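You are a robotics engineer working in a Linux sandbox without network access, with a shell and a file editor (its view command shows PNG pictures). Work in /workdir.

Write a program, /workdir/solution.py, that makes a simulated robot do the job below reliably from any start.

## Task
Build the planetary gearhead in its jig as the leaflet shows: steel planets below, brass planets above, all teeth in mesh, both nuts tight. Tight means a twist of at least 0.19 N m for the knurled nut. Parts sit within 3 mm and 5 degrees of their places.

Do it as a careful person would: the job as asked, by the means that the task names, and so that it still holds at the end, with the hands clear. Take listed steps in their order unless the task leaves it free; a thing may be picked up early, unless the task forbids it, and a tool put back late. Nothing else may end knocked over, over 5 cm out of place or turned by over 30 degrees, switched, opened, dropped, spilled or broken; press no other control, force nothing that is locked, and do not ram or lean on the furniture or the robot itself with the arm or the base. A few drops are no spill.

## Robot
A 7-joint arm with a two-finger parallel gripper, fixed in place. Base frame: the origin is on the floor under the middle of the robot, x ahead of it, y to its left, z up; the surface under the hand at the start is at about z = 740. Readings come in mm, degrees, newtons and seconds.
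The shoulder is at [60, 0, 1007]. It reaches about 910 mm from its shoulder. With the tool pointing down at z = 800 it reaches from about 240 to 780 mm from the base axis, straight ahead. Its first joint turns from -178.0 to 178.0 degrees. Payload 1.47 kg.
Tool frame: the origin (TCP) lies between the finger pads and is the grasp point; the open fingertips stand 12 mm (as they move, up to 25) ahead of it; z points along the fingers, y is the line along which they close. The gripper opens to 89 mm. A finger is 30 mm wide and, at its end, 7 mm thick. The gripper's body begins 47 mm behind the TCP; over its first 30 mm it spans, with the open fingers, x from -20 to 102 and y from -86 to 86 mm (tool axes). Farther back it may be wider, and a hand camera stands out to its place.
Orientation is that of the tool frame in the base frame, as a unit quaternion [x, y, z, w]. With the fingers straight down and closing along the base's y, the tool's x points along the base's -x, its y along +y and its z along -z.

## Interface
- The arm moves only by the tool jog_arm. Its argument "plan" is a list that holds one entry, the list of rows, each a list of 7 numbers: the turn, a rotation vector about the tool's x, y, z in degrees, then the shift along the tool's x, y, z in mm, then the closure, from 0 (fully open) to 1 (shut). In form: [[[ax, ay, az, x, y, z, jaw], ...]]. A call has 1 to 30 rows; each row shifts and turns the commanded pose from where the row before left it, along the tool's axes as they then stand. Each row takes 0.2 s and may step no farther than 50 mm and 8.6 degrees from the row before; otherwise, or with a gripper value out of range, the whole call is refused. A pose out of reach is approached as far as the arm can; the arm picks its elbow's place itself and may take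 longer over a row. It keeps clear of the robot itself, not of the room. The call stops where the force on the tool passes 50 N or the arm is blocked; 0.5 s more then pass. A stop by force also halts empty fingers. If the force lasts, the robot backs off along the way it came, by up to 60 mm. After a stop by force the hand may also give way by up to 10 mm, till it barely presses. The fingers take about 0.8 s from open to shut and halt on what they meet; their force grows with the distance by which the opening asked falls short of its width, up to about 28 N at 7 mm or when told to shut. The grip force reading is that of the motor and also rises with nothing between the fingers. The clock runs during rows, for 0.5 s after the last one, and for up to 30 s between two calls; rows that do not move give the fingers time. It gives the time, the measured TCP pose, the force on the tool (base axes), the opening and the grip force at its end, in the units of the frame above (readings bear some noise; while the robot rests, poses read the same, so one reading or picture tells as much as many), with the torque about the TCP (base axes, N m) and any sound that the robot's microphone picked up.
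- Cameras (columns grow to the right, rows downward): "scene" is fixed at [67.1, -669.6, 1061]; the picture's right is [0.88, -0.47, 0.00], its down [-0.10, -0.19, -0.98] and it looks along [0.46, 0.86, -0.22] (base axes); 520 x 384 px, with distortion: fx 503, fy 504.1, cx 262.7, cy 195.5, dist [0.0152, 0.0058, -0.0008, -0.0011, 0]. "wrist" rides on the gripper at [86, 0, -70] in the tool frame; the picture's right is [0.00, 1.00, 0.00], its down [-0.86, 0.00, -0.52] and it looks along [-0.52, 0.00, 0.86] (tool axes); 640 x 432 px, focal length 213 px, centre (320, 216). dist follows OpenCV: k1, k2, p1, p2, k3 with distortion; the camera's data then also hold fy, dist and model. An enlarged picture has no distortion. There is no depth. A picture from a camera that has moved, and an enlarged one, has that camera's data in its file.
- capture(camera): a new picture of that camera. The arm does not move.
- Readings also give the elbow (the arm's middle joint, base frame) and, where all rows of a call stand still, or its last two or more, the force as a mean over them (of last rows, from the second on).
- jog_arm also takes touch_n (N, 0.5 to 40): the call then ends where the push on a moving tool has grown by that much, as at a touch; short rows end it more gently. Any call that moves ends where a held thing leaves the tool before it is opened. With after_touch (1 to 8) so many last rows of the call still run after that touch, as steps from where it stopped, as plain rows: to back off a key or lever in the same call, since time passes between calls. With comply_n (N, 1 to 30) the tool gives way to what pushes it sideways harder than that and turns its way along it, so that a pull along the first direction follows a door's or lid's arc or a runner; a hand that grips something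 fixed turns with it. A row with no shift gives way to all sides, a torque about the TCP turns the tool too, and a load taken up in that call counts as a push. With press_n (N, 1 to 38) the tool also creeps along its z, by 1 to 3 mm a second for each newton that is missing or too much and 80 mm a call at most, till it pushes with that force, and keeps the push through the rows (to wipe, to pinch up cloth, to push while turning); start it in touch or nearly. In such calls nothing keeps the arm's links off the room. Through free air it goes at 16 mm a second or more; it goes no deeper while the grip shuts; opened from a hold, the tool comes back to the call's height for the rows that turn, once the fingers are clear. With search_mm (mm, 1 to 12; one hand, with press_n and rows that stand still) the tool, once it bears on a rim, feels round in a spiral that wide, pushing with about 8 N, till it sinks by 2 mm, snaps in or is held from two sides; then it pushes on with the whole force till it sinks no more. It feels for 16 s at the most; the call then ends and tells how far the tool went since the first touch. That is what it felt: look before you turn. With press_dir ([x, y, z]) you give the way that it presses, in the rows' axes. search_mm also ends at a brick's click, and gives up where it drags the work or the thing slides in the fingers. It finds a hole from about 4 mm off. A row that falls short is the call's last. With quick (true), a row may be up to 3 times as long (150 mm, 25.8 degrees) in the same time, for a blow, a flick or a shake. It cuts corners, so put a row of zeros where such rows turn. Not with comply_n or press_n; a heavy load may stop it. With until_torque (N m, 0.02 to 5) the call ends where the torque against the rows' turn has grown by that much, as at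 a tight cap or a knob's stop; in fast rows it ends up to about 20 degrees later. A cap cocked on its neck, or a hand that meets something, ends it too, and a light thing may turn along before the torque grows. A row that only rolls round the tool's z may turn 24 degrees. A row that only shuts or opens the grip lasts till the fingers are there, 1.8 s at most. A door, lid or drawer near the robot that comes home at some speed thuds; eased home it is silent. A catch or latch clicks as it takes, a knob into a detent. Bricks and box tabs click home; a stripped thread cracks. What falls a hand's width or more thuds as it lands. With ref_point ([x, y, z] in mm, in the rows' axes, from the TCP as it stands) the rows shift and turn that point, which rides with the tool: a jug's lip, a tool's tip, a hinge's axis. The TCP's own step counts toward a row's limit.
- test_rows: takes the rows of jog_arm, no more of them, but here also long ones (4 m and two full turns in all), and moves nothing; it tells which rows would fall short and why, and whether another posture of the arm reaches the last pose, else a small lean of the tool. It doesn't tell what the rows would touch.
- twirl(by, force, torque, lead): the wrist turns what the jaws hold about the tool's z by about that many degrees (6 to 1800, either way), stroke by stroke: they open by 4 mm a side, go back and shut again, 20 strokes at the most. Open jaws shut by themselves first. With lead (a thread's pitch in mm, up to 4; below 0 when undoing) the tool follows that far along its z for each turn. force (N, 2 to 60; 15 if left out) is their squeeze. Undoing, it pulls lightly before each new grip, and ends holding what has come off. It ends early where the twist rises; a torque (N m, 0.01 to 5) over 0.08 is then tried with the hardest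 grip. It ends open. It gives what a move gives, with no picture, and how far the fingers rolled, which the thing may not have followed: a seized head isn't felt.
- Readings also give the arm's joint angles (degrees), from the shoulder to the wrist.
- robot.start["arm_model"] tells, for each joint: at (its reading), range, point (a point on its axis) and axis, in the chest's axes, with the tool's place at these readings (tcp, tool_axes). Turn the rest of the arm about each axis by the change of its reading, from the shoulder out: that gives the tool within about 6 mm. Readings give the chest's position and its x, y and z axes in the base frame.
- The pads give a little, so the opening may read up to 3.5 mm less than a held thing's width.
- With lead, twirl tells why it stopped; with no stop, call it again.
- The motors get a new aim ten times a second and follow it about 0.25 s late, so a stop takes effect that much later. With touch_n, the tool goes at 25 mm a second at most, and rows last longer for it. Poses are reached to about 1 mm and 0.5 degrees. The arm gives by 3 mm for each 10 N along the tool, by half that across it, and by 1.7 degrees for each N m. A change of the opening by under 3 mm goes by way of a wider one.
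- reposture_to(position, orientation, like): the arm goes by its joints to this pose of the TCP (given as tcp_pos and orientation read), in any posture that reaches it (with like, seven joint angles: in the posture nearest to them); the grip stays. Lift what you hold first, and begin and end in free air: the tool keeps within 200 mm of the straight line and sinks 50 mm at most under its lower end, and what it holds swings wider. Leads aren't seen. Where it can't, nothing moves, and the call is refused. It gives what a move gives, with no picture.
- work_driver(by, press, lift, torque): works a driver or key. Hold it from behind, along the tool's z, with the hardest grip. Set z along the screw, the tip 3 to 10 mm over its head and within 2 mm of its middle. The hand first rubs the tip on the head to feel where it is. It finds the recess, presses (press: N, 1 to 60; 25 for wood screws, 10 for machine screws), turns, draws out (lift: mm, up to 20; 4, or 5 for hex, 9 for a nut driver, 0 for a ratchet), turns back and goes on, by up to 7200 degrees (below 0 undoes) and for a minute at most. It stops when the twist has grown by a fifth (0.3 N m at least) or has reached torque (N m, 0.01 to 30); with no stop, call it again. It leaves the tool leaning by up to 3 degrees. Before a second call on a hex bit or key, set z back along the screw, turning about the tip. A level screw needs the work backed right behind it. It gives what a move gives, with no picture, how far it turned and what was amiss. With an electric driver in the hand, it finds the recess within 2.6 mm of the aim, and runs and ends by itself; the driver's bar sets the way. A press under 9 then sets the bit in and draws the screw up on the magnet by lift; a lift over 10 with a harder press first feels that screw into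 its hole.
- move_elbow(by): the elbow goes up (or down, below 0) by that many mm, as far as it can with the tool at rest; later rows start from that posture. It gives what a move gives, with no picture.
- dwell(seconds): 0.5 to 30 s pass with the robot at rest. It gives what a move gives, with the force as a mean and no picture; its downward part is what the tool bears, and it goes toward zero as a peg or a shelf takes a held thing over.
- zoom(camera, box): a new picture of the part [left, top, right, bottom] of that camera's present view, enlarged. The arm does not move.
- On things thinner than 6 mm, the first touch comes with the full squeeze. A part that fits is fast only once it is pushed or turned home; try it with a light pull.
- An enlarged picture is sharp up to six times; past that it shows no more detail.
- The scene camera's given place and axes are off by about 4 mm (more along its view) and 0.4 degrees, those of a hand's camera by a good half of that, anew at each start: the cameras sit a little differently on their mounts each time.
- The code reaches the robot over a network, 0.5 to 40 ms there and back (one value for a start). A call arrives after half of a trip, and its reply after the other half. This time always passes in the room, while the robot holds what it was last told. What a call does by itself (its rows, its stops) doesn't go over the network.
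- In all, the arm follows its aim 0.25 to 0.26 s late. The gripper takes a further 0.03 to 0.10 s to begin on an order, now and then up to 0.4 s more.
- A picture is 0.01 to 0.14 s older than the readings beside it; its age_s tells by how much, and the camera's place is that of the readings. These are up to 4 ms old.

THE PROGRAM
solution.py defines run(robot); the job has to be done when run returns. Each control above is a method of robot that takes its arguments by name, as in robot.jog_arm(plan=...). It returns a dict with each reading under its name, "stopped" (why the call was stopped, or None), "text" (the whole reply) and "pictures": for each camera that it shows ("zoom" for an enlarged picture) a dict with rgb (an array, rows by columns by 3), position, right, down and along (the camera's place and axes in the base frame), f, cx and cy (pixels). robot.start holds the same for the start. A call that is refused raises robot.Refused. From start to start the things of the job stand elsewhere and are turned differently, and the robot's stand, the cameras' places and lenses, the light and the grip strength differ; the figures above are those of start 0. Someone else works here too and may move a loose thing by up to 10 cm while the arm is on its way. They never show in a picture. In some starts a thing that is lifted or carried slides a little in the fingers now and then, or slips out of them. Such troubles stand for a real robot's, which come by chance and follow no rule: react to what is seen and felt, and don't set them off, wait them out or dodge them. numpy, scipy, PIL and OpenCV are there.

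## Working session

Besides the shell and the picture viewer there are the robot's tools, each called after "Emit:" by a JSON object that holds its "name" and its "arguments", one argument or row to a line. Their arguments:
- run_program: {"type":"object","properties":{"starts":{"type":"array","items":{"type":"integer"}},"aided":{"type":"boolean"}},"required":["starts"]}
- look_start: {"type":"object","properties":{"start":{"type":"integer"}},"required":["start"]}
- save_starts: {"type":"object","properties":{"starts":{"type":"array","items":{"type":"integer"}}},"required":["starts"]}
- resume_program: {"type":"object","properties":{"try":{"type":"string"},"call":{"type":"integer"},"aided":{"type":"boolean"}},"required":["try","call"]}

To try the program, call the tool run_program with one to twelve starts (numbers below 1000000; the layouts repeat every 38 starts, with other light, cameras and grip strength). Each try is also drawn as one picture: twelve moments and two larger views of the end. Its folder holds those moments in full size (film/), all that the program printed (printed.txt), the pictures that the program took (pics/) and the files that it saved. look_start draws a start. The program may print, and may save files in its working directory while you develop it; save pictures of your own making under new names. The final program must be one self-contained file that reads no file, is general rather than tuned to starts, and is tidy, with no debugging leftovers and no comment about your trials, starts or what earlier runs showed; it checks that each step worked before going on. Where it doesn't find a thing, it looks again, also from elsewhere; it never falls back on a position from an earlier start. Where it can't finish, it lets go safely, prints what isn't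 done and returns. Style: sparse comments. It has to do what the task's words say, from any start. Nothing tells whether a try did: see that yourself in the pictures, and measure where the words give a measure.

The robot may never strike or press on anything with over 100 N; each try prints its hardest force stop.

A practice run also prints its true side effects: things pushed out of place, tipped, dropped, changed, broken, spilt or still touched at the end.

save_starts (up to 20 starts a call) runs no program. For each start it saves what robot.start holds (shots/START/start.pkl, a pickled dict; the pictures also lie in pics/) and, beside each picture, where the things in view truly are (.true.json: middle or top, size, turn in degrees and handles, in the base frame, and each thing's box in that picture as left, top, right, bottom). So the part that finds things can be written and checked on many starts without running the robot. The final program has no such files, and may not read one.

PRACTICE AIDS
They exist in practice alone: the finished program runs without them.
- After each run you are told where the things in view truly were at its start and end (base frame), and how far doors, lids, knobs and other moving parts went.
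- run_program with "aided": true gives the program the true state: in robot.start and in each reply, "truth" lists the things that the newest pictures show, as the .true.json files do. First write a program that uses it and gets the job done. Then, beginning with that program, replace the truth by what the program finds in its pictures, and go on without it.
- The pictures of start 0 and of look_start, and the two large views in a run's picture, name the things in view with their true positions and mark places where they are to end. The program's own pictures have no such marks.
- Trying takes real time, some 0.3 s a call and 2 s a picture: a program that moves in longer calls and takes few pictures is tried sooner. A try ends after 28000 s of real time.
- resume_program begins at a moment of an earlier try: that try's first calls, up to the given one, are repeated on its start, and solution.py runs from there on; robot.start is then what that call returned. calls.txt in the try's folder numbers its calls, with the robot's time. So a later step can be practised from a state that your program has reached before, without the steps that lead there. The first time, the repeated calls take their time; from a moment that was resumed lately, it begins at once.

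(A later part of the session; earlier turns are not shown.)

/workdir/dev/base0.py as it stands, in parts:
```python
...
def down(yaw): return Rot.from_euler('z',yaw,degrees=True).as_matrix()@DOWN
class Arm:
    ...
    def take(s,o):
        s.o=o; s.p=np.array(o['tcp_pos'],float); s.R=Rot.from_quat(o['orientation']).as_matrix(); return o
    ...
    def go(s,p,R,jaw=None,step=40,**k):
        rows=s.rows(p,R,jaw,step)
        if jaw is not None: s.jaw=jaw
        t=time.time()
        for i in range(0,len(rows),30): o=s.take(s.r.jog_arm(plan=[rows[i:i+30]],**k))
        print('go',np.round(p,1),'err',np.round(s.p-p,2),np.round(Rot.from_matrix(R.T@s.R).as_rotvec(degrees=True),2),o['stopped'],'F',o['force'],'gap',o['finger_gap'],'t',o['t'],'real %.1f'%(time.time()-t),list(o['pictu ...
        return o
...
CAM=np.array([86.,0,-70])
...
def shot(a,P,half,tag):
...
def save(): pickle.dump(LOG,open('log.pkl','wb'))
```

Emit:
{"name": "run_program", "arguments": {
  "starts": [0],
  "aided": true
}}

```text
start 0: the program ran to its end; ended at 95 s after 100 calls; force stops 0; side effects: none; picture: runs/006_start0/film.png
truly, at the start (base frame, mm): output housing middle [394.0, 302.0, 788.0], turned -163.0 degrees; output carrier middle [596.0, 5.0, 772.0], turned -130.0 degrees; middle carrier middle [599.0, -119.0, 756.0], turned -18.0 degrees; sun gear middle [396.0, 119.0, 756.0], turned -110.0 degrees; steel planet gear middle [732.0, 148.0, 746.0], turned -15.0 degrees; steel planet gear middle [704.0, 68.0, 746.0], turned 79.0 degrees; steel planet gear middle [703.0, -39.0, 746.0], turned 6.0 degrees; toothed ring middle [629.0, 120.0, 751.0], turned 81.0 degrees; brass planet gear middle [677.0, -177.0, 746.0], turned -111.0 degrees;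 brass planet gear middle [562.0, -109.0, 746.0], turned 31.0 degrees; brass planet gear middle [704.0, -132.0, 746.0], turned -23.0 degrees; toothed ring middle [387.0, 17.0, 751.0], turned -75.0 degrees; input cover middle [452.0, -150.0, 746.0], turned -49.0 degrees; knurled nut middle [543.0, -207.0, 750.0], turned 134.0 degrees; knurled nut middle [670.0, -84.0, 750.0], turned 48.0 degrees; carrier stand middle [515.0, 245.0, 752.0], turned -90.0 degrees
truly, at the end (base frame, mm): output housing middle [394.0, 302.0, 788.0], turned -163.0 degrees; output carrier middle [596.0, 5.0, 772.0], turned -130.0 degrees; middle carrier middle [599.0, -119.0, 756.0], turned -18.0 degrees; sun gear middle [396.0, 119.0, 756.0], turned -110.0 degrees; steel planet gear middle [732.0, 148.0, 746.0], turned -15.0 degrees; steel planet gear middle [704.0, 68.0, 746.0], turned 79.0 degrees; steel planet gear middle [703.0, -39.0, 746.0], turned 6.0 degrees; toothed ring middle [629.0, 120.0, 751.0], turned 81.0 degrees; brass planet gear middle [677.0, -177.0, 746.0], turned -111.0 degrees; brass planet gear middle [562.0, -109.0, 746.0], turned 31.0 degrees; brass planet gear middle [704.0, -132.0, 746.0], turned -23.0 degrees; toothed ring middle [387.0, 17.0, 751.0], turned -75.0 degrees; input cover middle [452.0, -150.0, 746.0], turned -49.0 degrees; knurled nut middle [543.0, -207.0, 750.0], turned 134.0 degrees; knurled nut middle [670.0, -84.0, 750.0], turned 48.0 degrees; carrier stand middle [515.0, 245.0, 752.0], turned -90.0 degrees
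e F [-0.2, -0.3, 0.1] gap 88.8 t 46.6 real 1.4 []
go [ 452. -126.  882.] err [-1.7 -1.1  0. ] [ 0.   -0.16 -0.32] None F [0.2, 0.4, 0.4] gap 88.8 t 47.8 real 1.0 []
go [ 526.5 -193.   882. ] err [ 5.22  0.9  -0.4 ] [ 0.09  0.33 -0.09] None F [-0.1, 0.3, -0.3] gap 88.8 t 49.9 real 1.5 []
go [ 429.5 -163.   902. ] err [-3.68 -0.9  -3.1 ] [-0.51  0.57  0.34] None F [0.1, -0.5, -0.2] gap 88.8 t 53.6 real 2.4 []
go [ 371.2 -120.6  882. ] err [-0.09  0.29  1.3 ] [-0.15 -0.21 -0.19] None F [0.8, -0.6, -0.2] gap 88.8 t 55.5 real 1.3 []
go [452. -64. 882.] err [0.9 0.1 1.4] [-0.32 -0.    0.16] None F [-1.2, -0.1, 0.7] gap 88.8 t 57.9 real 1.7 []
go [ 452. -174.  882.] err [ 2.  -0.4  0.4] [ 0.41 -0.24  0.16] None F [0.1, 0.1, -0.1] gap 88.8 t 59.8 real 1.4 []
go [ 452. -124.  982.] err [-2.4 -0.4 -1.7] [-0.    0.16 -0.32] None F [0.7, -0.1, -0.6] gap 88.8 t 61.7 real 1.2 []
go [ 397.1 -124.   869.8] err [0.14 1.5  0.38] [-0.33 -0.02 -0.08] None F [0.8, 0.1, 0.4] gap 88.8 t 63.1 real 1.2 []
go [ 426.  -105.5  874.2] err [ 1.9  -0.56  1.24] [0.3  0.23 0.04] None F [0.0, -0.3, -0.1] gap 88.8 t 66.4 real 2.3 []
go [ 397.1 -176.   869.8] err [-1.06  0.6  -0.82] [ 0.25 -0.06 -0.1 ] None F [-0.2, 0.3, 0.2] gap 88.8 t 69.4 real 1.9 []
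go [515. -41. 910.] err [-0.6 -4.8 -1. ] [-0.16 -0.32  0.  ] None F [0.2, 0.0, 0.0] gap 88.8 t 71.7 real 1.5 []
go [515.  69. 910.] err [0.5 1.  2.2] [-0.08  0.57  0.16] None F [0.0, -0.3, -0.7] gap 88.8 t 73.5 real 1.4 []
go [589.5   2.  910. ] err [-0.18  2.3   0.  ] [0.14 0.08 0.13] None F [0.4, 0.1, -0.6] gap 88.8 t 75.7 real 1.6 []
go [492.5  32.  930. ] err [-0.68  0.6  -2.  ] [-0.36  0.02 -0.27] None F [0.2, 0.5, 0.5] gap 88.8 t 79.2 real 2.2 []
go [434.2  74.4 910. ] err [0.01 0.09 0.  ] [0.   0.   0.39] None F [1.5, -0.3, 0.0] gap 88.8 t 81.2 real 1.3 []
go [515. 131. 910.] err [0.8 0.3 0.1] [-0.49 -0.16 -0.16] None F [-0.3, -0.4, -0.2] gap 88.8 t 83.5 real 1.7 []
go [515.  21. 910.] err [ 2.3 -1.6  1. ] [ 0.16 -0.16 -0.4 ] None F [0.7, 0.5, -0.5] gap 88.8 t 85.4 real 1.4 []
go [ 515.   71. 1010.] err [-1.   1.2 -0.6] [0.24 0.24 0.16] None F [-0.7, 0.1, 0.3] gap 88.8 t 87.3 real 1.1 []
go [460.1  71.  897.8] err [ 1.74 -0.1   0.38] [ 0.   -0.12  0.19] None F [0.1, 0.0, -0.3] gap 88.8 t 88.6 real 1.1 []
go [489.   89.5 902.2] err [-2.5   0.54  0.24] [-0.15  0.17 -0.32] None F [-0.9, -0.2, 0.5] gap 88.8 t 91.7 real 2.0 []
go [460.1  19.  897.8] err [0.04 0.1  1.08] [ 0.35 -0.11  0.47] None F [0.1, 0.7, 1.4] gap 88.8 t 95.4 real 2.5 []
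```

```bash
cd /workdir; grep -v '^go' $(ls -d runs/* | tail -1)/printed.txt
```

```text
t: 2.0
tcp_pos: [514.7, -0.2, 949.4]
orientation: [0.706, 0.708, 0.001, -0.001]
force: [0.1, -0.1, 0.0]
moment: [0.02, -0.02, 0.01]
finger_gap: 89.0
gripper_force: 0.1
joint angles: [4.1, -1.7, -4.1, 121.9, 0.1, 59.8, -90.2]
elbow: [105.3, -2.1, 1301.9]
chest position: [-0.0, -0.1, 1007.0]
chest axes: [[1.0, -0.0001, 0.0], [0.0001, 1.0, 0.0], [0.0, 0.0, 1.0]]
 1 [0.   0.   0.02] {} err [-0.4  0.3 -0.3] [4.2, -1.8, -4.2, 121.9, 0.0, 59.8, -90.3]
 1 [0.   0.   0.02] {} err [-0.3  0.3 -0.2] [4.2, -1.8, -4.2, 121.9, 0.0, 59.8, -90.3]
 1 [0.   0.   0.02] {} err [-0.3  0.3 -0.1] [4.2, -1.8, -4.2, 121.9, 0.0, 59.8, -90.3]
 1 [0.   0.   0.02] {} err [-0.3  0.3 -0.1] [4.2, -1.8, -4.2, 121.9, 0.0, 59.8, -90.3]
 1 [0.   0.   0.02] {} err [-0.3  0.3 -0.1] [4.2, -1.8, -4.2, 121.9, 0.0, 59.8, -90.3]
 1 [0.   0.   0.02] {} err [-0.3  0.3 -0.1] [4.2, -1.8, -4.2, 121.9, 0.0, 59.8, -90.3]
 1 [0.   0.   0.02] {} err [-0.3  0.3 -0.1] [4.2, -1.8, -4.2, 121.9, 0.0, 59.8, -90.3]
 1 [0.   0.   0.02] {} err [-0.3  0.3 -0.1] [4.2, -1.8, -4.2, 121.9, 0.0, 59.8, -90.3]
 1 [0.   0.   0.02] {} err [-0.3  0.3 -0. ] [4.2, -1.8, -4.2, 121.9, 0.0, 59.8, -90.3]
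 1 [0.   0.   0.02] {} err [-0.3  0.3 -0. ] [4.2, -1.8, -4.2, 121.9, 0.0, 59.8, -90.3]
 1 [0 0 1] {} err [-0.1  0.2 -0.3] [4.2, -1.7, -4.2, 122.0, 0.0, 59.6, -90.3]
 1 [0 0 1] {} err [-0.1  0.1 -0.3] [4.2, -1.6, -4.2, 122.1, 0.0, 59.4, -90.3]
 1 [0 0 1] {} err [-0.1  0.3 -0.5] [4.2, -1.5, -4.2, 122.2, 0.0, 59.2, -90.3]
 1 [0 0 1] {} err [-0.1  0.3  0.5] [4.2, -1.6, -4.2, 122.2, 0.0, 59.2, -90.3]
 1 [0 0 1] {} err [-0.1  0.3  0.5] [4.2, -1.5, -4.2, 122.3, 0.0, 59.1, -90.3]
 1 [0 0 1] {} err [-0.3 -0.7 -0.9] [4.1, -1.4, -4.2, 122.6, 0.0, 58.7, -89.9]
 1 [0 0 1] {} err [-0.3 -0.5 -0.8] [4.1, -1.3, -4.2, 122.7, 0.0, 58.6, -89.9]
 1 [0 0 1] {} err [ 0.5 -1.1  0.3] [4.1, -1.2, -4.2, 122.6, 0.0, 58.6, -90.0]
 1 [0 0 1] {} err [1.  0.2 0.1] [4.1, -1.0, -4.2, 122.6, 0.0, 58.4, -89.9]
 1 [0 0 1] {} err [1.  0.1 1.2] [4.1, -1.0, -4.2, 122.6, 0.0, 58.4, -89.9]
 1 [0. 0. 0.] {} err [ 1.  -0.   1.2] [4.1, -1.0, -4.2, 122.6, 0.0, 58.4, -89.9]
 1 [0. 0. 0.] {} err [1.  0.1 1.2] [4.1, -1.0, -4.2, 122.6, 0.0, 58.4, -89.9]
 1 [0. 0. 0.] {} err [1.  0.1 1.2] [4.1, -1.0, -4.2, 122.6, 0.0, 58.4, -89.9]
 1 [0 0 1] {'comply_n': 2} err [ 1.  -0.2  1.2] [4.1, -0.9, -4.2, 122.7, 0.1, 58.2, -89.9]
 1 [0 0 1] {'comply_n': 2} err [ 0.9 -0.1  1.1] [4.1, -0.9, -4.2, 122.8, 0.1, 58.1, -89.9]
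 1 [0 0 1] {'comply_n': 2} err [0.9 0.2 0.9] [4.1, -0.8, -4.2, 122.9, 0.1, 57.9, -89.9]
 1 [0 0 1] {'comply_n': 2} err [ 0.8 -0.1  0.7] [4.1, -0.7, -4.2, 123.0, 0.1, 57.7, -89.9]
 1 [0 0 1] {'comply_n': 2} err [0.9 0.  0.6] [4.1, -0.7, -4.2, 123.1, 0.1, 57.5, -89.9]
 1 [0 0 1] {'comply_n': 2} err [ 0.9 -0.   0.6] [4.1, -0.6, -4.2, 123.3, 0.1, 57.3, -89.9]
 1 [0 0 1] {'touch_n': 2} err [-0.2  0.6  0.6] [4.2, -0.7, -4.1, 123.6, 0.1, 57.1, -89.8]
 1 [0 0 1] {'touch_n': 2} err [-0.3  0.5  0.4] [4.2, -0.6, -4.1, 123.7, 0.1, 56.9, -89.8]
 1 [0 0 1] {'touch_n': 2} err [-0.4  0.4  0.1] [4.2, -0.6, -4.1, 123.8, 0.1, 56.8, -89.9]
 1 [0 0 1] {'touch_n': 2} err [-0.3  0.4  1.1] [4.2, -0.6, -4.1, 123.8, 0.1, 56.7, -89.8]
 1 [0 0 1] {'touch_n': 2} err [ 0.6 -0.2  0.9] [4.1, -0.3, -4.2, 123.7, 0.1, 56.6, -89.9]
 1 [0 0 1] {'touch_n': 2} err [ 0.3 -0.8  1.4] [4.1, -0.4, -4.2, 123.9, 0.1, 56.5, -90.0]
 5 [200   0   0] {} err [ 2.5 -0.1  3.1] [16.4, 7.6, 7.6, 113.9, -1.2, 58.5, -65.3]
 1 [0 0 0] {} err [2.3 0.3 2.9] [16.3, 7.6, 7.6, 114.1, -1.1, 58.4, -65.4]
 1 [0.   0.   0.05] {} err [0.9 0.6 1.8] [16.4, 7.5, 7.7, 114.3, -1.1, 58.2, -65.3]
 1 [0.   0.   0.05] {} err [ 0.4 -0.5  0.3] [16.3, 7.4, 7.6, 114.7, -1.1, 57.9, -65.4]
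 5 [-200    0    0] {} err [ 0.5  3.  -0.2] [3.4, -0.2, -3.1, 124.0, 0.3, 56.2, -89.7]
 1 [0 0 0] {} err [ 0.7  2.8 -0. ] [3.4, -0.2, -3.1, 123.9, 0.1, 56.2, -89.6]
 1 [0.   0.   0.05] {} err [ 0.4  1.9 -0.2] [3.4, -0.3, -3.2, 124.0, 0.1, 56.2, -89.7]
 1 [0.   0.   0.05] {} err [ 1.2  1.3 -0.1] [3.3, -0.1, -3.2, 123.9, 0.1, 56.2, -89.8]
 5 [200   0   0] {} err [0.2 3.1 3.9] [15.8, 7.5, 8.6, 114.0, -1.4, 58.5, -64.7]
 1 [0 0 0] {} err [-0.1  2.9  3.7] [15.7, 7.4, 8.6, 114.2, -1.2, 58.4, -64.9]
 1 [0.   0.   0.05] {} err [0.3 1.2 2.6] [15.6, 7.4, 8.5, 114.4, -1.2, 58.2, -65.1]
 1 [0.   0.   0.05] {} err [0.3 1.4 2.7] [15.7, 7.4, 8.5, 114.4, -1.2, 58.2, -65.1]
 5 [-200    0    0] {} err [-0.2  2.2  1.5] [2.6, -0.4, -2.5, 124.0, 0.3, 56.4, -89.9]
 1 [0 0 0] {} err [-0.7  2.2  2.2] [2.7, -0.6, -2.5, 124.0, 0.1, 56.5, -89.6]
 1 [0.   0.   0.05] {} err [0.  1.3 1.6] [2.6, -0.4, -2.5, 123.9, 0.1, 56.4, -89.8]
 1 [0.   0.   0.05] {} err [-0.3  0.9  1.7] [2.6, -0.5, -2.5, 124.0, 0.1, 56.4, -89.8]
 1 [0 0 0] {'press_n': 2} err [0.1 2.  0.5] [2.7, -0.3, -2.5, 124.0, 0.1, 56.3, -89.7]
 1 [0 0 0] {'press_n': 2} err [-0.2  0.9 -0.5] [2.6, -0.3, -2.5, 124.2, 0.1, 56.1, -89.8]
 1 [0 0 0] {'press_n': 2} err [-0.3  1.  -0.5] [2.6, -0.3, -2.5, 124.2, 0.1, 56.1, -89.8]
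```

```bash
cd /workdir; cat > dev/geo.py <<'E'
import pickle,numpy as np,cv2
from scipy.optimize import least_squares
from scipy.spatial.transform import Rotation as Rot
from scipy.ndimage import map_coordinates
np.set_printoptions(precision=3,suppress=True,linewidth=200)
def pose(c,cal):
    M=np.array([c['right'],c['down'],c['along']]).T
    U,_,V=np.linalg.svd(M);M=U@V
    return np.array(c['position'])+M@cal[:3], M@Rot.from_rotvec(cal[3:6],degrees=True).as_matrix()
def proj(c,cal,P):
    p,M=pose(c,cal);d=(P-p)@M
    k=1+cal[6]/100 if len(cal)>6 else 1
    off=cal[7:9] if len(cal)>7 else (0,0)
    return np.stack([c['cx']+off[0]+k*c['f']*d[...,0]/d[...,2],c['cy']+off[1]+k*c['f']*d[...,1]/d[...,2]],-1)
def rect(c,cal,P,half,res,yaw=0):
    n=int(2*half/res); g=(np.arange(n)-(n-1)/2)*res
    X,Y=np.meshgrid(g,-g);a=np.radians(yaw)
    uv=proj(c,cal,np.stack([X*np.cos(a)-Y*np.sin(a)+P[0],X*np.sin(a)+Y*np.cos(a)+P[1],0*X+P[2]],-1)).astype('f4')
    return cv2.remap(c['rgb'],uv[...,0],uv[...,1],cv2.INTER_CUBIC)
def circ(r,z=0,n=72,c=(0,0)):
    a=np.arange(n)*2*np.pi/n
    return np.stack([c[0]+r*np.cos(a),c[1]+r*np.sin(a),0*a+z],-1),np.stack([-np.sin(a),np.cos(a),0*a],-1)
def edges(c,cal,P,T,rng):
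    uv=proj(c,cal,P);t=proj(c,cal,P+T*.1)-uv;t/=np.linalg.norm(t,axis=1)[:,None];n=np.stack([t[:,1],-t[:,0]],1)
    s=np.arange(-rng,rng+.1,.5);S=uv[:,None]+n[:,None]*s[None,:,None]
    im=cv2.GaussianBlur(c['rgb'].astype('f4'),(0,0),.8)
    V=cv2.remap(im,S[...,0].astype('f4'),S[...,1].astype('f4'),cv2.INTER_CUBIC)
    g=np.linalg.norm(V[:,2:]-V[:,:-2],axis=2);k=np.clip(g.argmax(1),1,g.shape[1]-2);i=np.arange(len(k))
    a,b,d=g[i,k-1],g[i,k],g[i,k+1];o=s[k+1]+.5*np.clip(.5*(a-d)/(a-2*b+d-1e-6),-1,1)
    h,w=im.shape[:2];ok=(uv[:,0]>rng)&(uv[:,0]<w-rng)&(uv[:,1]>rng)&(uv[:,1]<h-rng)&(b>4)
    return uv+n*o[:,None],n,ok
E
cat > /tmp/cal.py <<'E'
import sys;sys.path.insert(0,'dev')
from geo import *
L=[e for e in pickle.load(open('runs/006_start0/log.pkl','rb')) if e['tag']=='cover']
for nc in (6,7,9):
  x=np.r_[452,-150,752,17.7,np.zeros(nc)]
  for rng in (25,10,4,3):
    D=[]
    for e in L:
        P,T=circ(x[3]);D.append(edges(e['pic'],x[4:],P+x[:3],T,rng))
    def res(x,split=False):
        P,T=circ(x[3]);r=[(((proj(e['pic'],x[4:],P+x[:3])-q)*n).sum(1))[ok] for e,(q,n,ok) in zip(L,D)]
        return r if split else np.concatenate(r)
    x=least_squares(res,x,loss='soft_l1',f_scale=.5).x
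  print(x,[round(float(np.sqrt(np.mean(r**2))),2) for r in res(x,True)])
  np.save(f'/tmp/cal0_{nc}.npy',x[4:])
E
python3 /tmp/cal.py
```

```text
[ 452.546 -148.577  751.516   17.6     -0.91     1.257    0.585    0.109   -0.095    0.065] [0.54, 1.59, 0.84, 0.82, 0.91, 0.5, 1.43, 0.86, 1.7, 0.9, 1.77]
[ 452.546 -148.576  751.529   17.597   -0.917    1.206    0.702    0.094   -0.096    0.071   -0.082] [0.59, 1.59, 0.85, 0.79, 0.9, 0.5, 1.42, 0.86, 1.73, 0.86, 1.78]
[ 452.568 -148.561  751.417   17.709   -1.306   -0.848    3.832    0.702   -0.398   -0.052   -1.53    -9.323  -25.625] [0.66, 1.03, 0.77, 0.42, 0.79, 0.51, 1.58, 0.61, 1.65, 0.95, 1.86]
```

```bash
cd /workdir; cat >> /tmp/cal.py <<'E'
  if nc==6:
    ims=[]
    for e,(q,n,ok) in zip(L,D):
        f=lambda y:(((proj(e['pic'],x[4:],circ(y[2])[0]+x[:3]+[y[0],y[1],0])-q)*n).sum(1))[ok]
        s=least_squares(f,[0,0,x[3]],loss='soft_l1',f_scale=.5);print(s.x,np.sqrt(np.mean(s.fun**2)).round(2),e['joints'])
        ims.append(rect(e['pic'],x[4:],x[:3],20,.1))
    ims.append(ims[0]*0)
    cv2.imwrite('/tmp/a.png',np.vstack([np.hstack(ims[i:i+4]) for i in (0,4,8)])[...,::-1])
    break
E
python3 /tmp/cal.py
```

```text
[ 452.546 -148.577  751.516   17.6     -0.91     1.257    0.585    0.109   -0.095    0.065] [0.54, 1.59, 0.84, 0.82, 0.91, 0.5, 1.43, 0.86, 1.7, 0.9, 1.77]
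[-0.072 -0.001 17.551] 0.28 [-13.3, 3.9, -17.9, 127.1, 1.6, 49.2, -122.1]
[-0.099  0.416 17.51 ] 0.21 [-6.6, -4.5, -11.3, 137.0, -1.4, 47.4, -107.2]
[ 0.053  0.166 17.565] 0.17 [-11.9, 13.4, -10.8, 115.2, 3.1, 52.0, -174.4]
[-0.113 -0.136 17.563] 0.16 [-10.3, -8.6, -13.7, 138.2, -2.6, 49.5, -51.9]
[ 0.177 -0.001 17.548] 0.15 [-15.4, -19.7, -5.7, 151.4, -2.6, 48.4, 0.7]
[ 0.077  0.033 17.562] 0.16 [-18.2, -6.7, 8.9, 139.0, 1.4, 47.9, 79.9]
[ 0.158  0.019 17.774] 1.2 [-24.6, -0.9, 0.6, 133.0, 0.4, 47.6, 65.8]
[ 0.005 -0.051 17.609] 0.78 [-21.5, -12.1, 3.6, 127.5, 0.7, 64.5, 71.5]
[-0.118  0.085 17.85 ] 1.12 [-12.7, -24.8, -9.1, 167.1, 19.7, 15.3, 50.1]
[-0.063 -0.199 17.575] 0.16 [-11.9, -9.9, 4.3, 145.8, -27.3, 44.6, 12.1]
[-0.142 -0.219 17.81 ] 0.92 [15.1, -28.2, -55.1, 161.9, -25.2, 16.7, -107.6]
```

View /tmp/a.png

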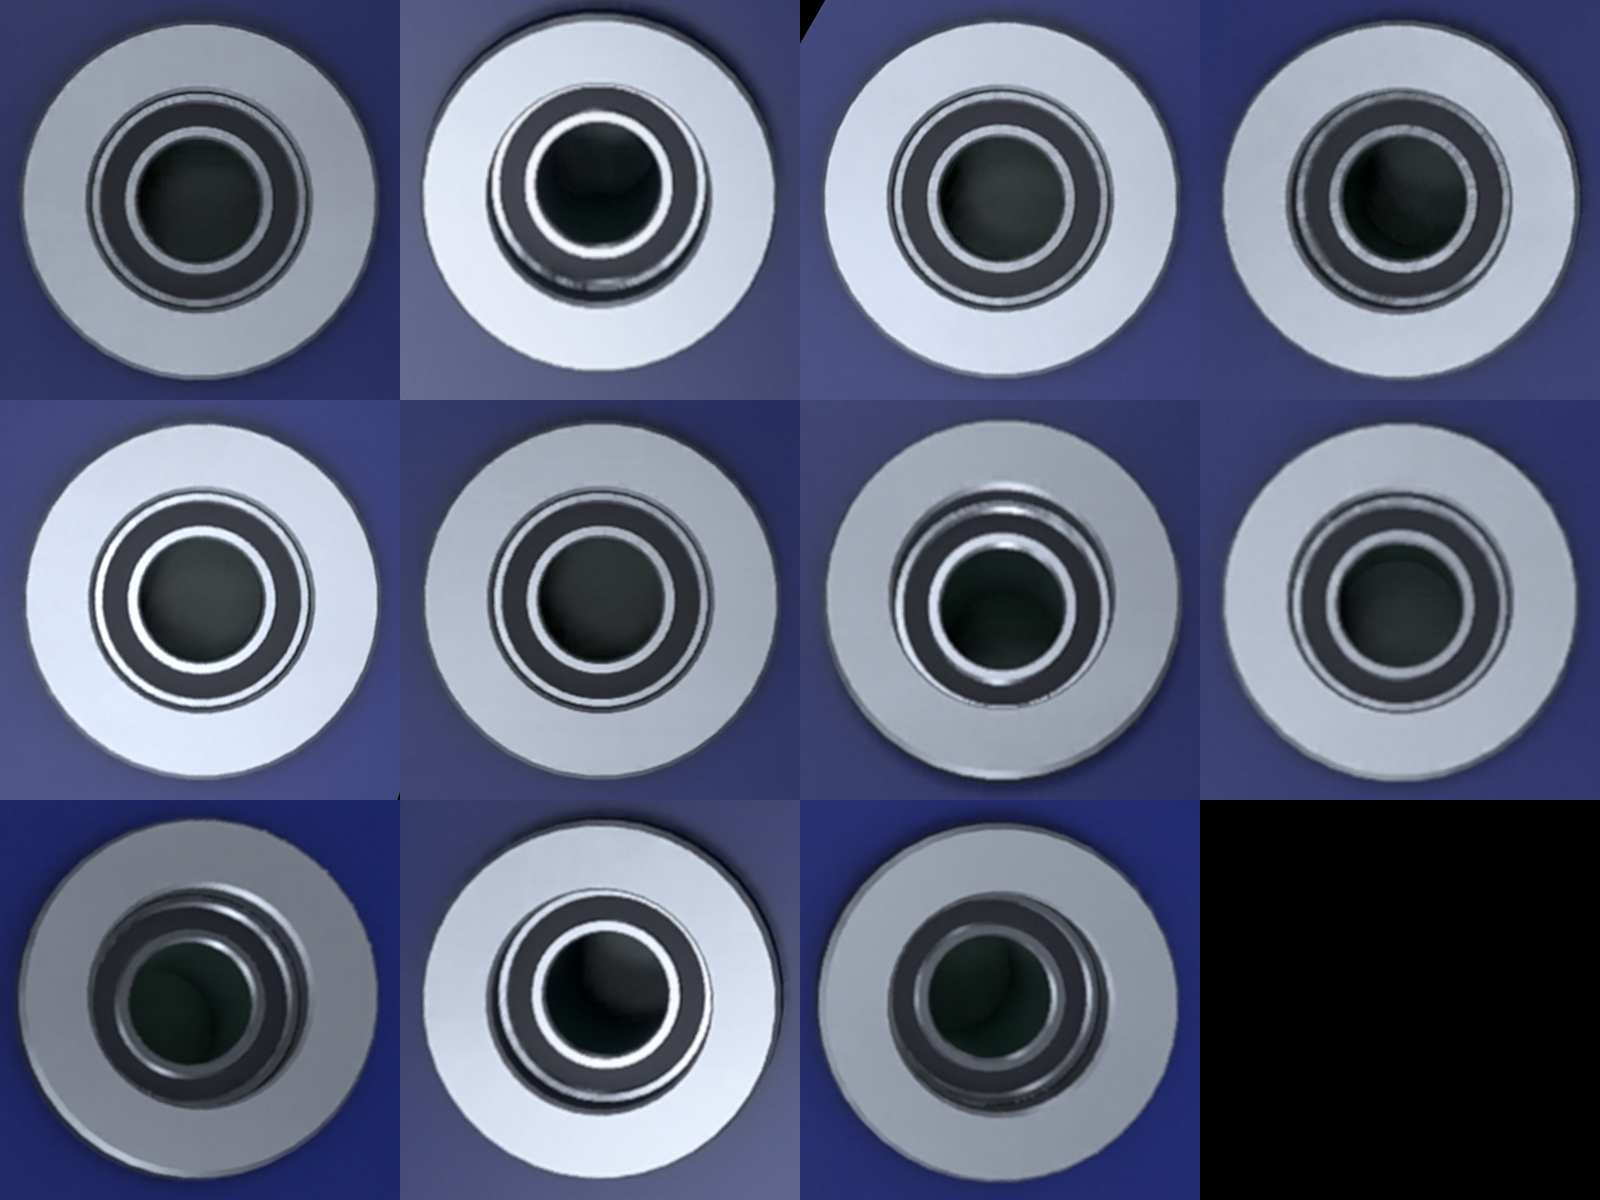

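```bash
cd /workdir; cat >> dev/geo.py <<'E'
def grid(im,half,res,step,gamma=.65):
    im=(255*(im/255)**gamma).astype('u1');n=im.shape[0];c=(n-1)/2
    for k in np.arange(-(half//step),half//step+1):
        p=int(round(c+k*step/res));L=8 if k%5 else 16
        for q in (0,int(c),n-1):
            l=L if q!=int(c) else L//3
            cv2.line(im,(p,q-l),(p,q+l),(255,0,0),1);cv2.line(im,(q-l,p),(q+l,p),(255,0,0),1)
    return im
def fitc(L,cal,x0,rngs=(12,6,3),fixz=False):
    x=np.array(x0,float)
    for rng in rngs:
        D=[edges(e['pic'],cal,circ(x[3])[0]+x[:3],circ(x[3])[1],rng) for e in L]
        f=lambda y:np.concatenate([(((proj(e['pic'],cal,circ(y[3])[0]+y[:3])-q)*n).sum(1))[ok] for e,(q,n,ok) in zip(L,D)]+[[(y[2]-x0[2])*(100 if fixz else 0)]])
        s=least_squares(f,x,loss='soft_l1',f_scale=.5);x=s.x
    return x,np.median(abs(s.fun)).round(2)
E
cat > /tmp/g.py <<'E'
import sys;sys.path.insert(0,'dev')
from geo import *
cal=np.load('/tmp/cal0_6.npy')
A=pickle.load(open('runs/005_start0/log.pkl','rb'))
G=lambda n:[e for e in A if e['tag']==n][0::2]
out=[]
for n,z,r,half,yaw in (('steel planet gear',752,6.6,12,-15),('brass planet gear',752,6.6,12,-111),('sun gear',773,4.3,12,-110),('knurled nut',760,12.1,14,134),('output carrier',794,20.8,24,-130),('middle carrier',762,20.8,24,-18)):
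    L=G(n);x,e=fitc(L,cal,[*(L[0]['P'][:2]+[.5,1]),z,r],(20,10,5,3));print(n,L[0]['P'],x,e)
    out.append(grid(rect(L[0]['pic'],cal,x[:3],half,half/300,yaw),half,half/300,1))
cv2.imwrite('/tmp/a.png',np.vstack([np.hstack(out[:3]),np.hstack(out[3:])])[...,::-1])
E
python3 /tmp/g.py
```

```text
steel planet gear [732. 148. 752.] [732.596 149.42  751.68    6.588] 0.23
brass planet gear [ 677. -177.  752.] [ 677.121 -175.835  751.324    6.57 ] 0.64
sun gear [396. 119. 773.] [396.139 119.932 772.623   4.009] 0.53
knurled nut [ 543. -207.  760.] [ 543.074 -205.963  759.433   12.076] 0.4
output carrier [596.   5. 804.] [595.979   5.157 791.217  20.92 ] 1.03
middle carrier [ 599. -119.  772.] [ 598.886 -118.424  759.654   20.572] 1.43
```

View /tmp/a.png

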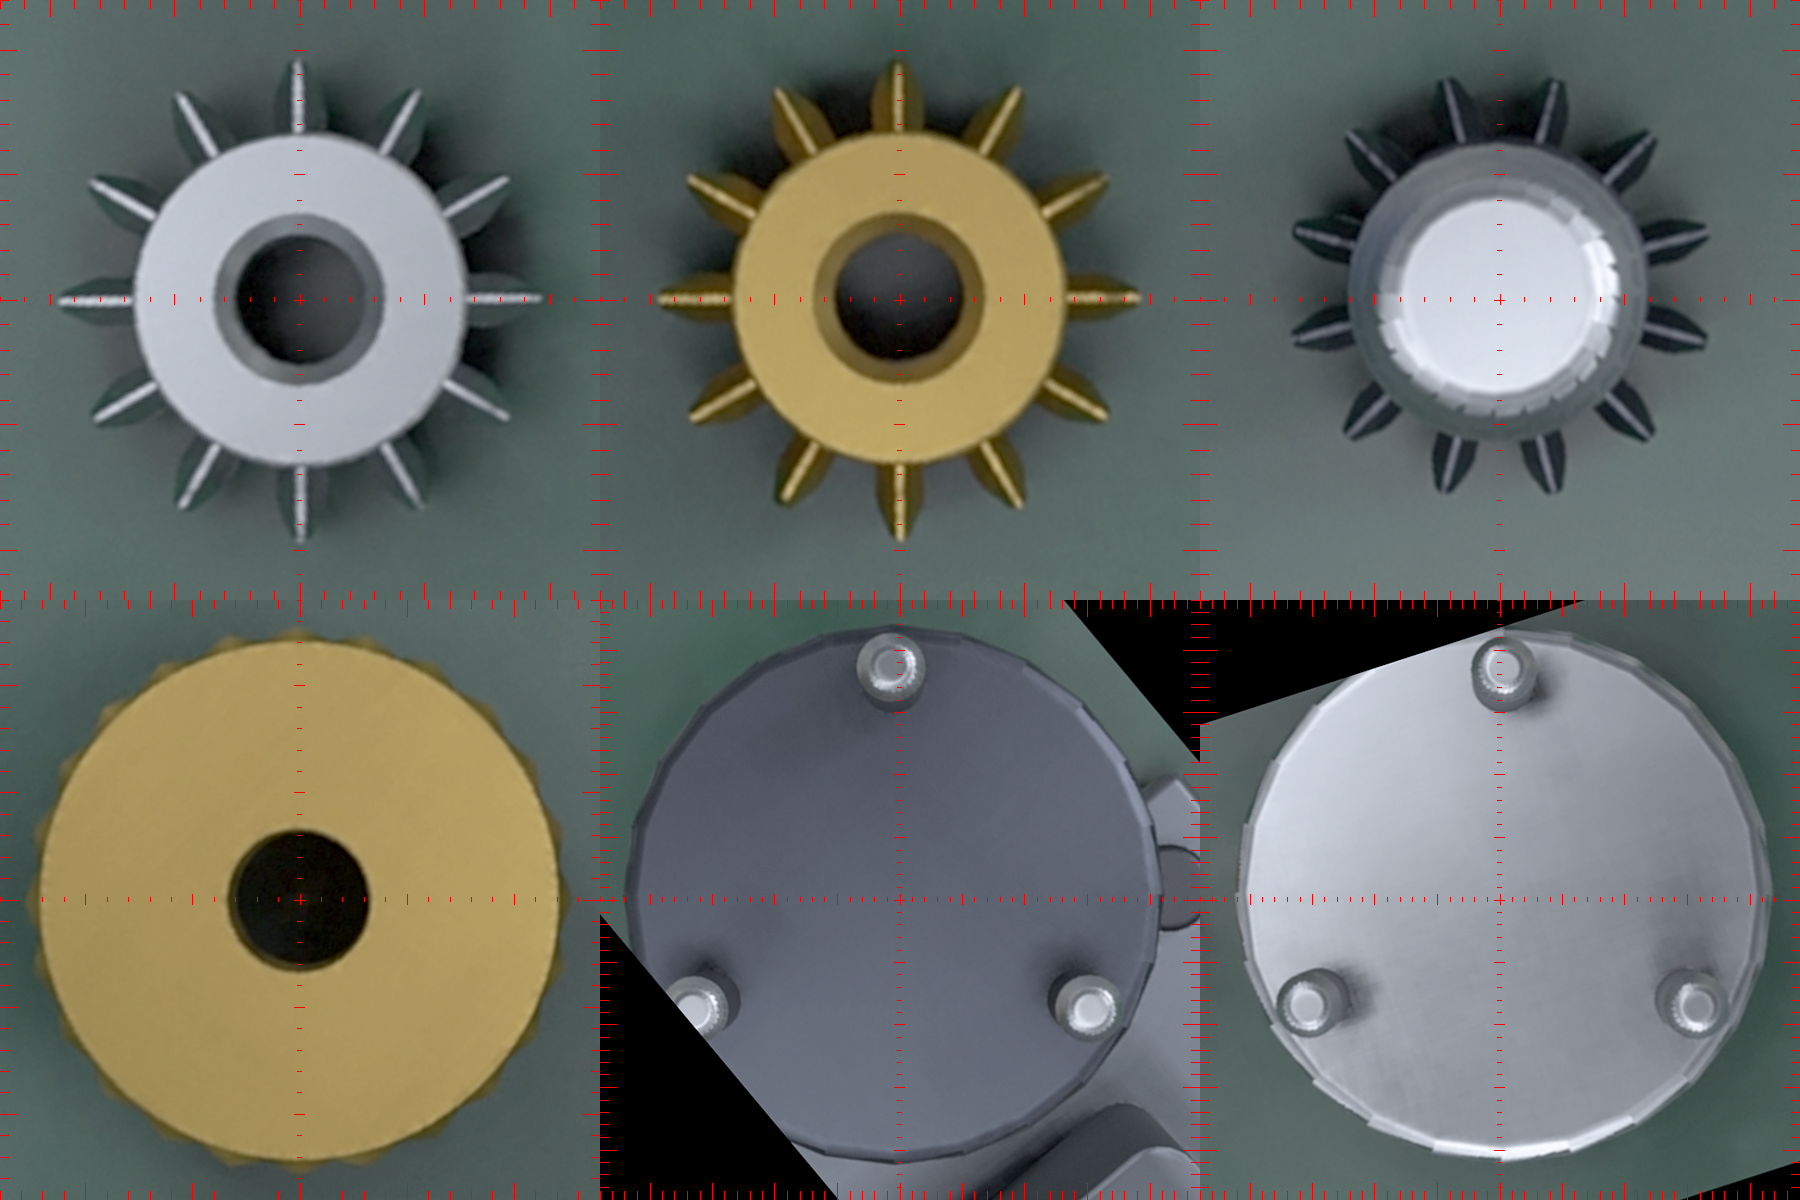

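```bash
cd /workdir; cat > /tmp/g.py <<'E'
import sys;sys.path.insert(0,'dev')
from geo import *
import json
cal=np.load('/tmp/cal0_6.npy')
A=pickle.load(open('runs/005_start0/log.pkl','rb'))
B=pickle.load(open('runs/006_start0/log.pkl','rb'))
G=lambda n:[e for e in A if e['tag']==n][0::2]
out=[]
for n,z,r,half,yaw in (('output housing',764,13,50,-163),('toothed ring',761.5,27.5,50,81),('input cover',752,17.6,50,-49)):
    L=G(n);x,e=fitc(L,cal,[*(L[0]['P'][:2]+[.3,1.1]),z,r],(10,5,3));print(n,L[0]['P'],x,e)
    x2,e=fitc(L,cal,[*x[:3],30],(6,4,3));print('  outer',x2,e)
    out.append(grid(rect(L[0]['pic'],cal,x2[:3],half,half/450,yaw),half,half/450,2))
J=[e for e in B if e['tag']=='jig']
for z in (770,775,780,785,790):
    x,e=fitc(J,cal,[510,45,z,18],(30,20,10,5,3));print(x,e)
out.append(grid(rect(J[7]['pic'],cal,x[:3],75,75/450,90),75,75/450,2))
cv2.imwrite('/tmp/a.png',np.vstack([np.hstack(out[:2]),np.hstack(out[2:])])[...,::-1])
E
python3 /tmp/g.py
```

```text
output housing [394. 302. 764.] [394.385 302.699 767.593  12.827] 0.14
  outer [394.451 302.648 767.279  29.756] 0.46
toothed ring [629. 120. 761.] [629.071 119.423 760.81   28.448] 1.02
  outer [629.248 120.743 760.389  29.744] 0.65
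input cover [ 452. -150.  752.] [ 452.388 -148.511  751.696   17.583] 0.13
  outer [ 452.431 -148.545  749.394   29.743] 0.48
[508.563  45.666 760.192  14.573] 1.37
[509.092  45.504 778.529  13.398] 1.27
[509.089  45.508 778.868  13.383] 1.25
[509.271  44.382 780.116  13.398] 1.22
[509.565  45.046 788.743  12.867] 1.45
```

View /tmp/a.png

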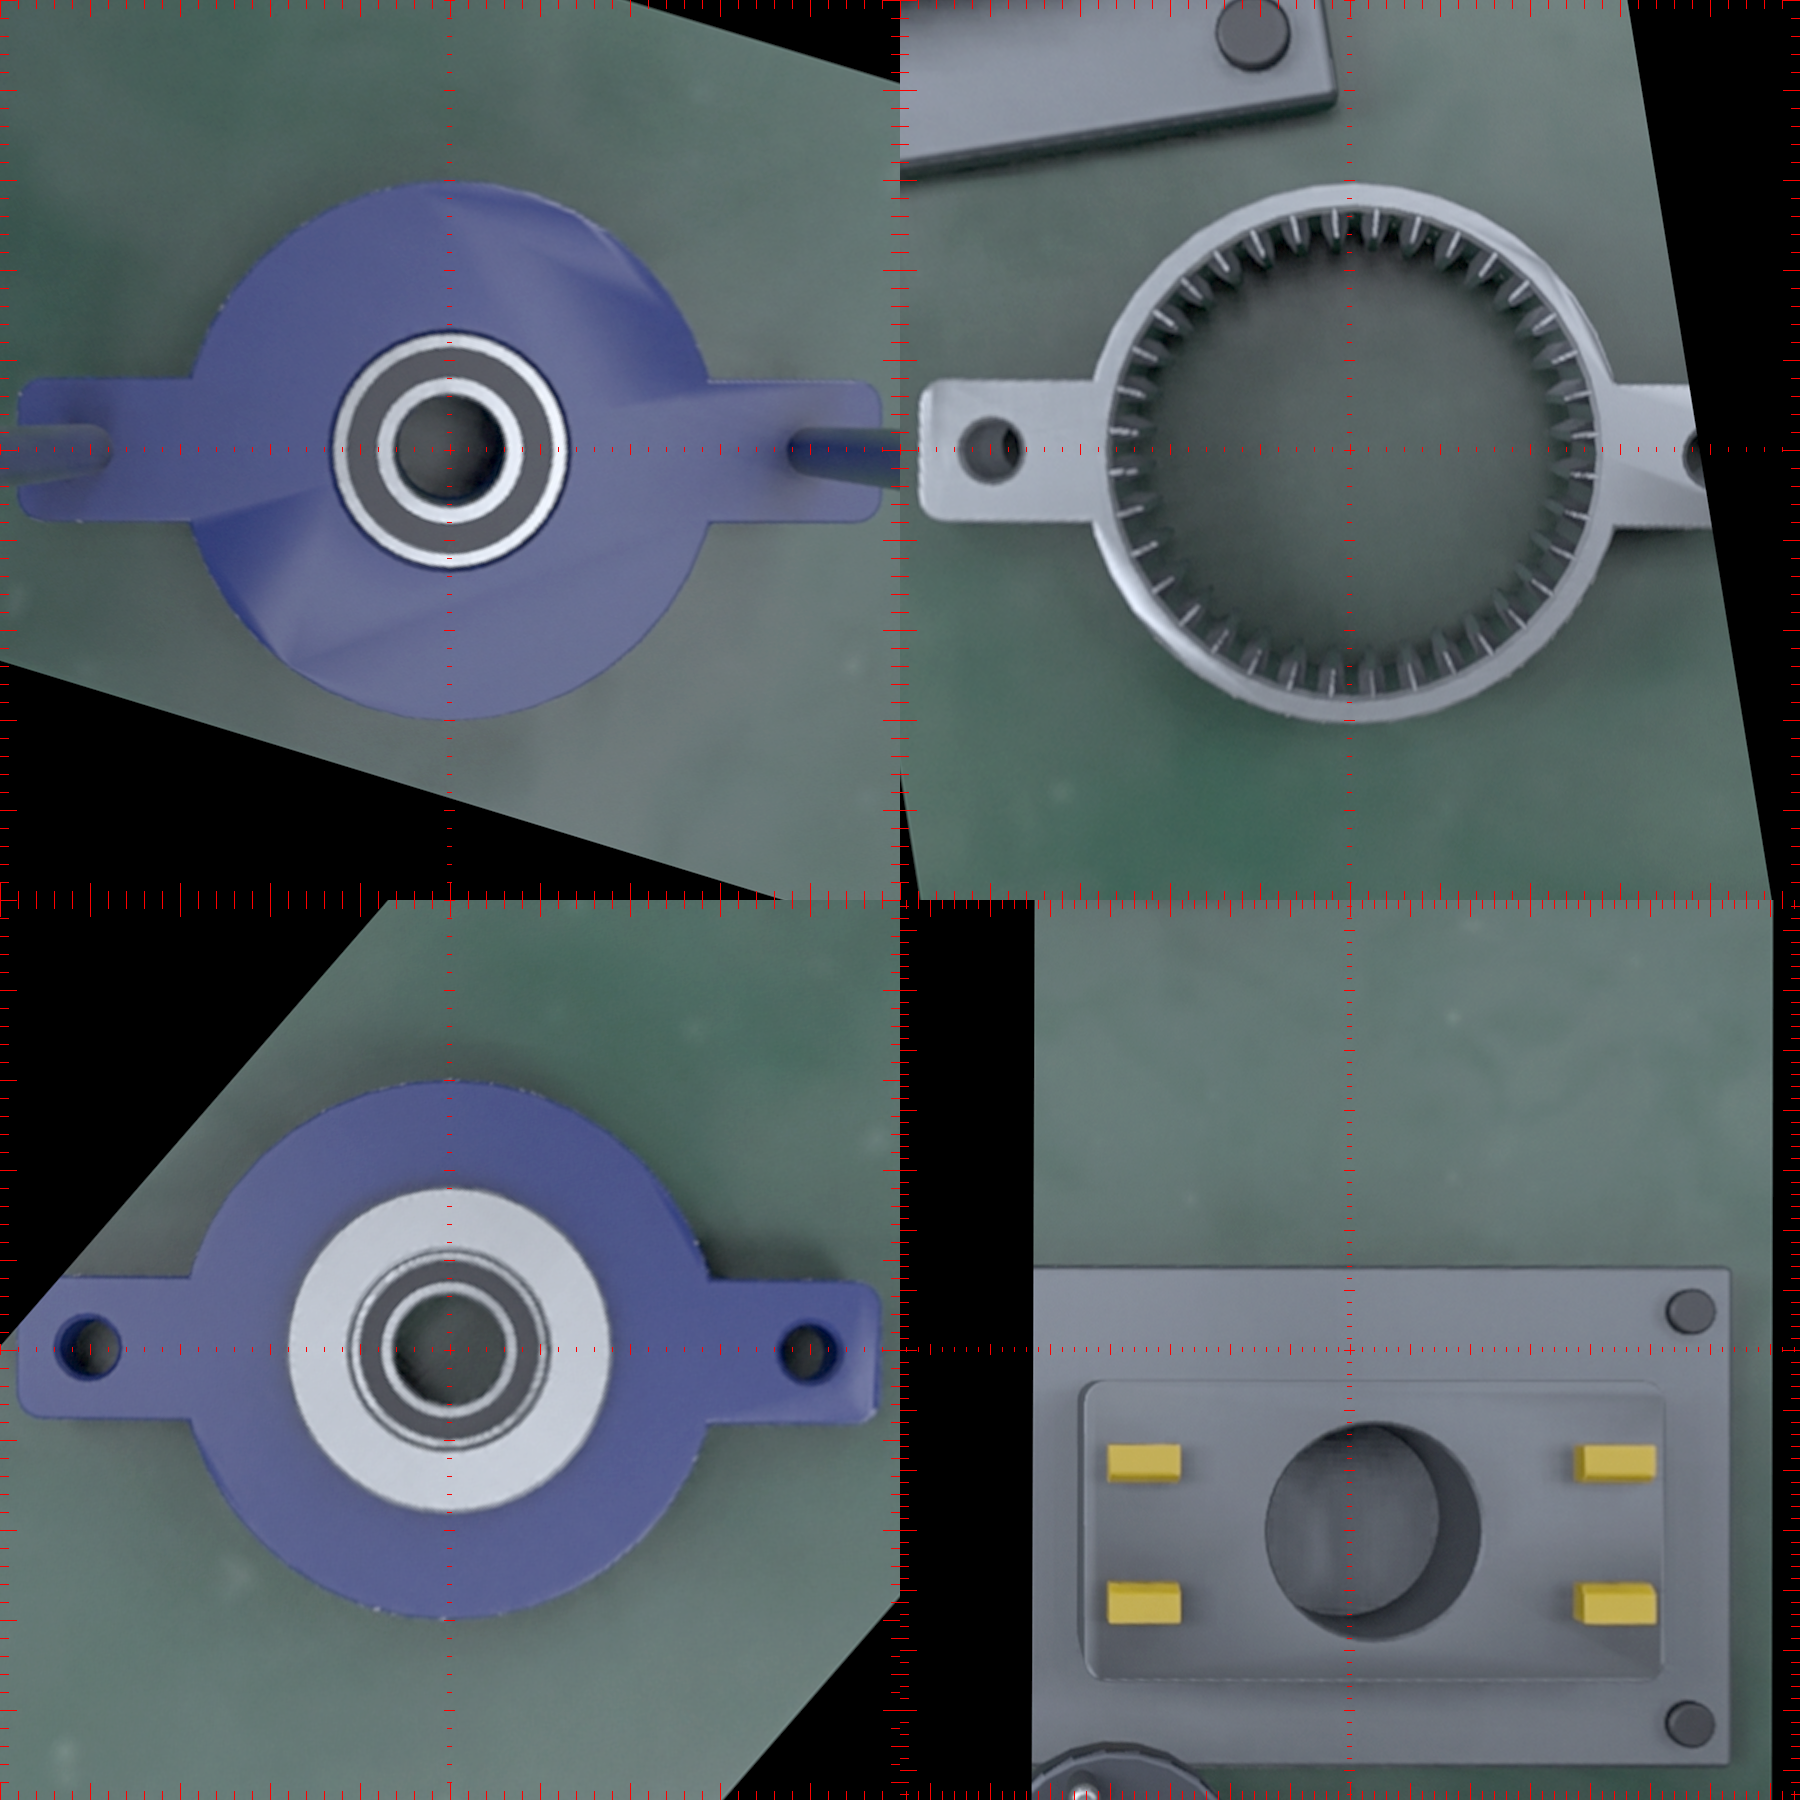

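```bash
cd /workdir; cat > /tmp/g.py <<'E'
import sys;sys.path.insert(0,'dev')
from geo import *
cal=np.load('/tmp/cal0_6.npy')
B=pickle.load(open('runs/006_start0/log.pkl','rb'))
J=[e for e in B if e['tag']=='jig']
for z in (775,780,785,790):
    x,e=fitc(J,cal,[540,47,z,18],(15,10,5,3));print(x,e)
E
python3 /tmp/g.py
cat dev/base0.py > solution.py; cat >> solution.py <<'E'
def run(robot):
    a=Arm(robot)
    a.take(robot.reposture_to(position=[515,0,950],orientation=list(Rot.from_matrix(down(-90)).as_quat()),like=[0,0,0,110,0,70,-90]))
    def side(Q,h,n,yaw,dist,hh):
        R=down(yaw)
        c=np.array(Q)+[0,0,hh]+R@[dist,0,0]
        Rt=R@Rot.from_euler('y',-35,degrees=True).as_matrix()
        a.go([a.p[0],a.p[1],920],a.R)
        a.go((c-Rt@CAM)*[1,1,0]+[0,0,920],Rt)
        a.go(c-Rt@CAM,Rt)
        a.take(robot.dwell(seconds=.5))
        shot(a,Q,h,n)
    side([540,47,765],50,'jig',-90,260,100)
    side([394,302,788],60,'housing',-107,260,80)
    side([396,119,756],25,'sun',-90,220,100)
    side([596,5,772],40,'oc',-270,240,100)
    side([599,-119,756],25,'mc',-270,240,100)
    side([543,-207,750],25,'nut',-270,240,100)
    side([452,-150,746],35,'cover',-270,240,100)
    side([387,17,750],35,'ring',-270,240,100)
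    side([562,-109,746],15,'planet',-270,240,100)
    save()
E
```

```text
[540.308  51.098 778.728  18.875] 0.77
[540.312  51.097 778.739  18.879] 0.76
[540.308  51.101 778.731  18.876] 0.78
[540.31   51.096 778.743  18.878] 0.77
```

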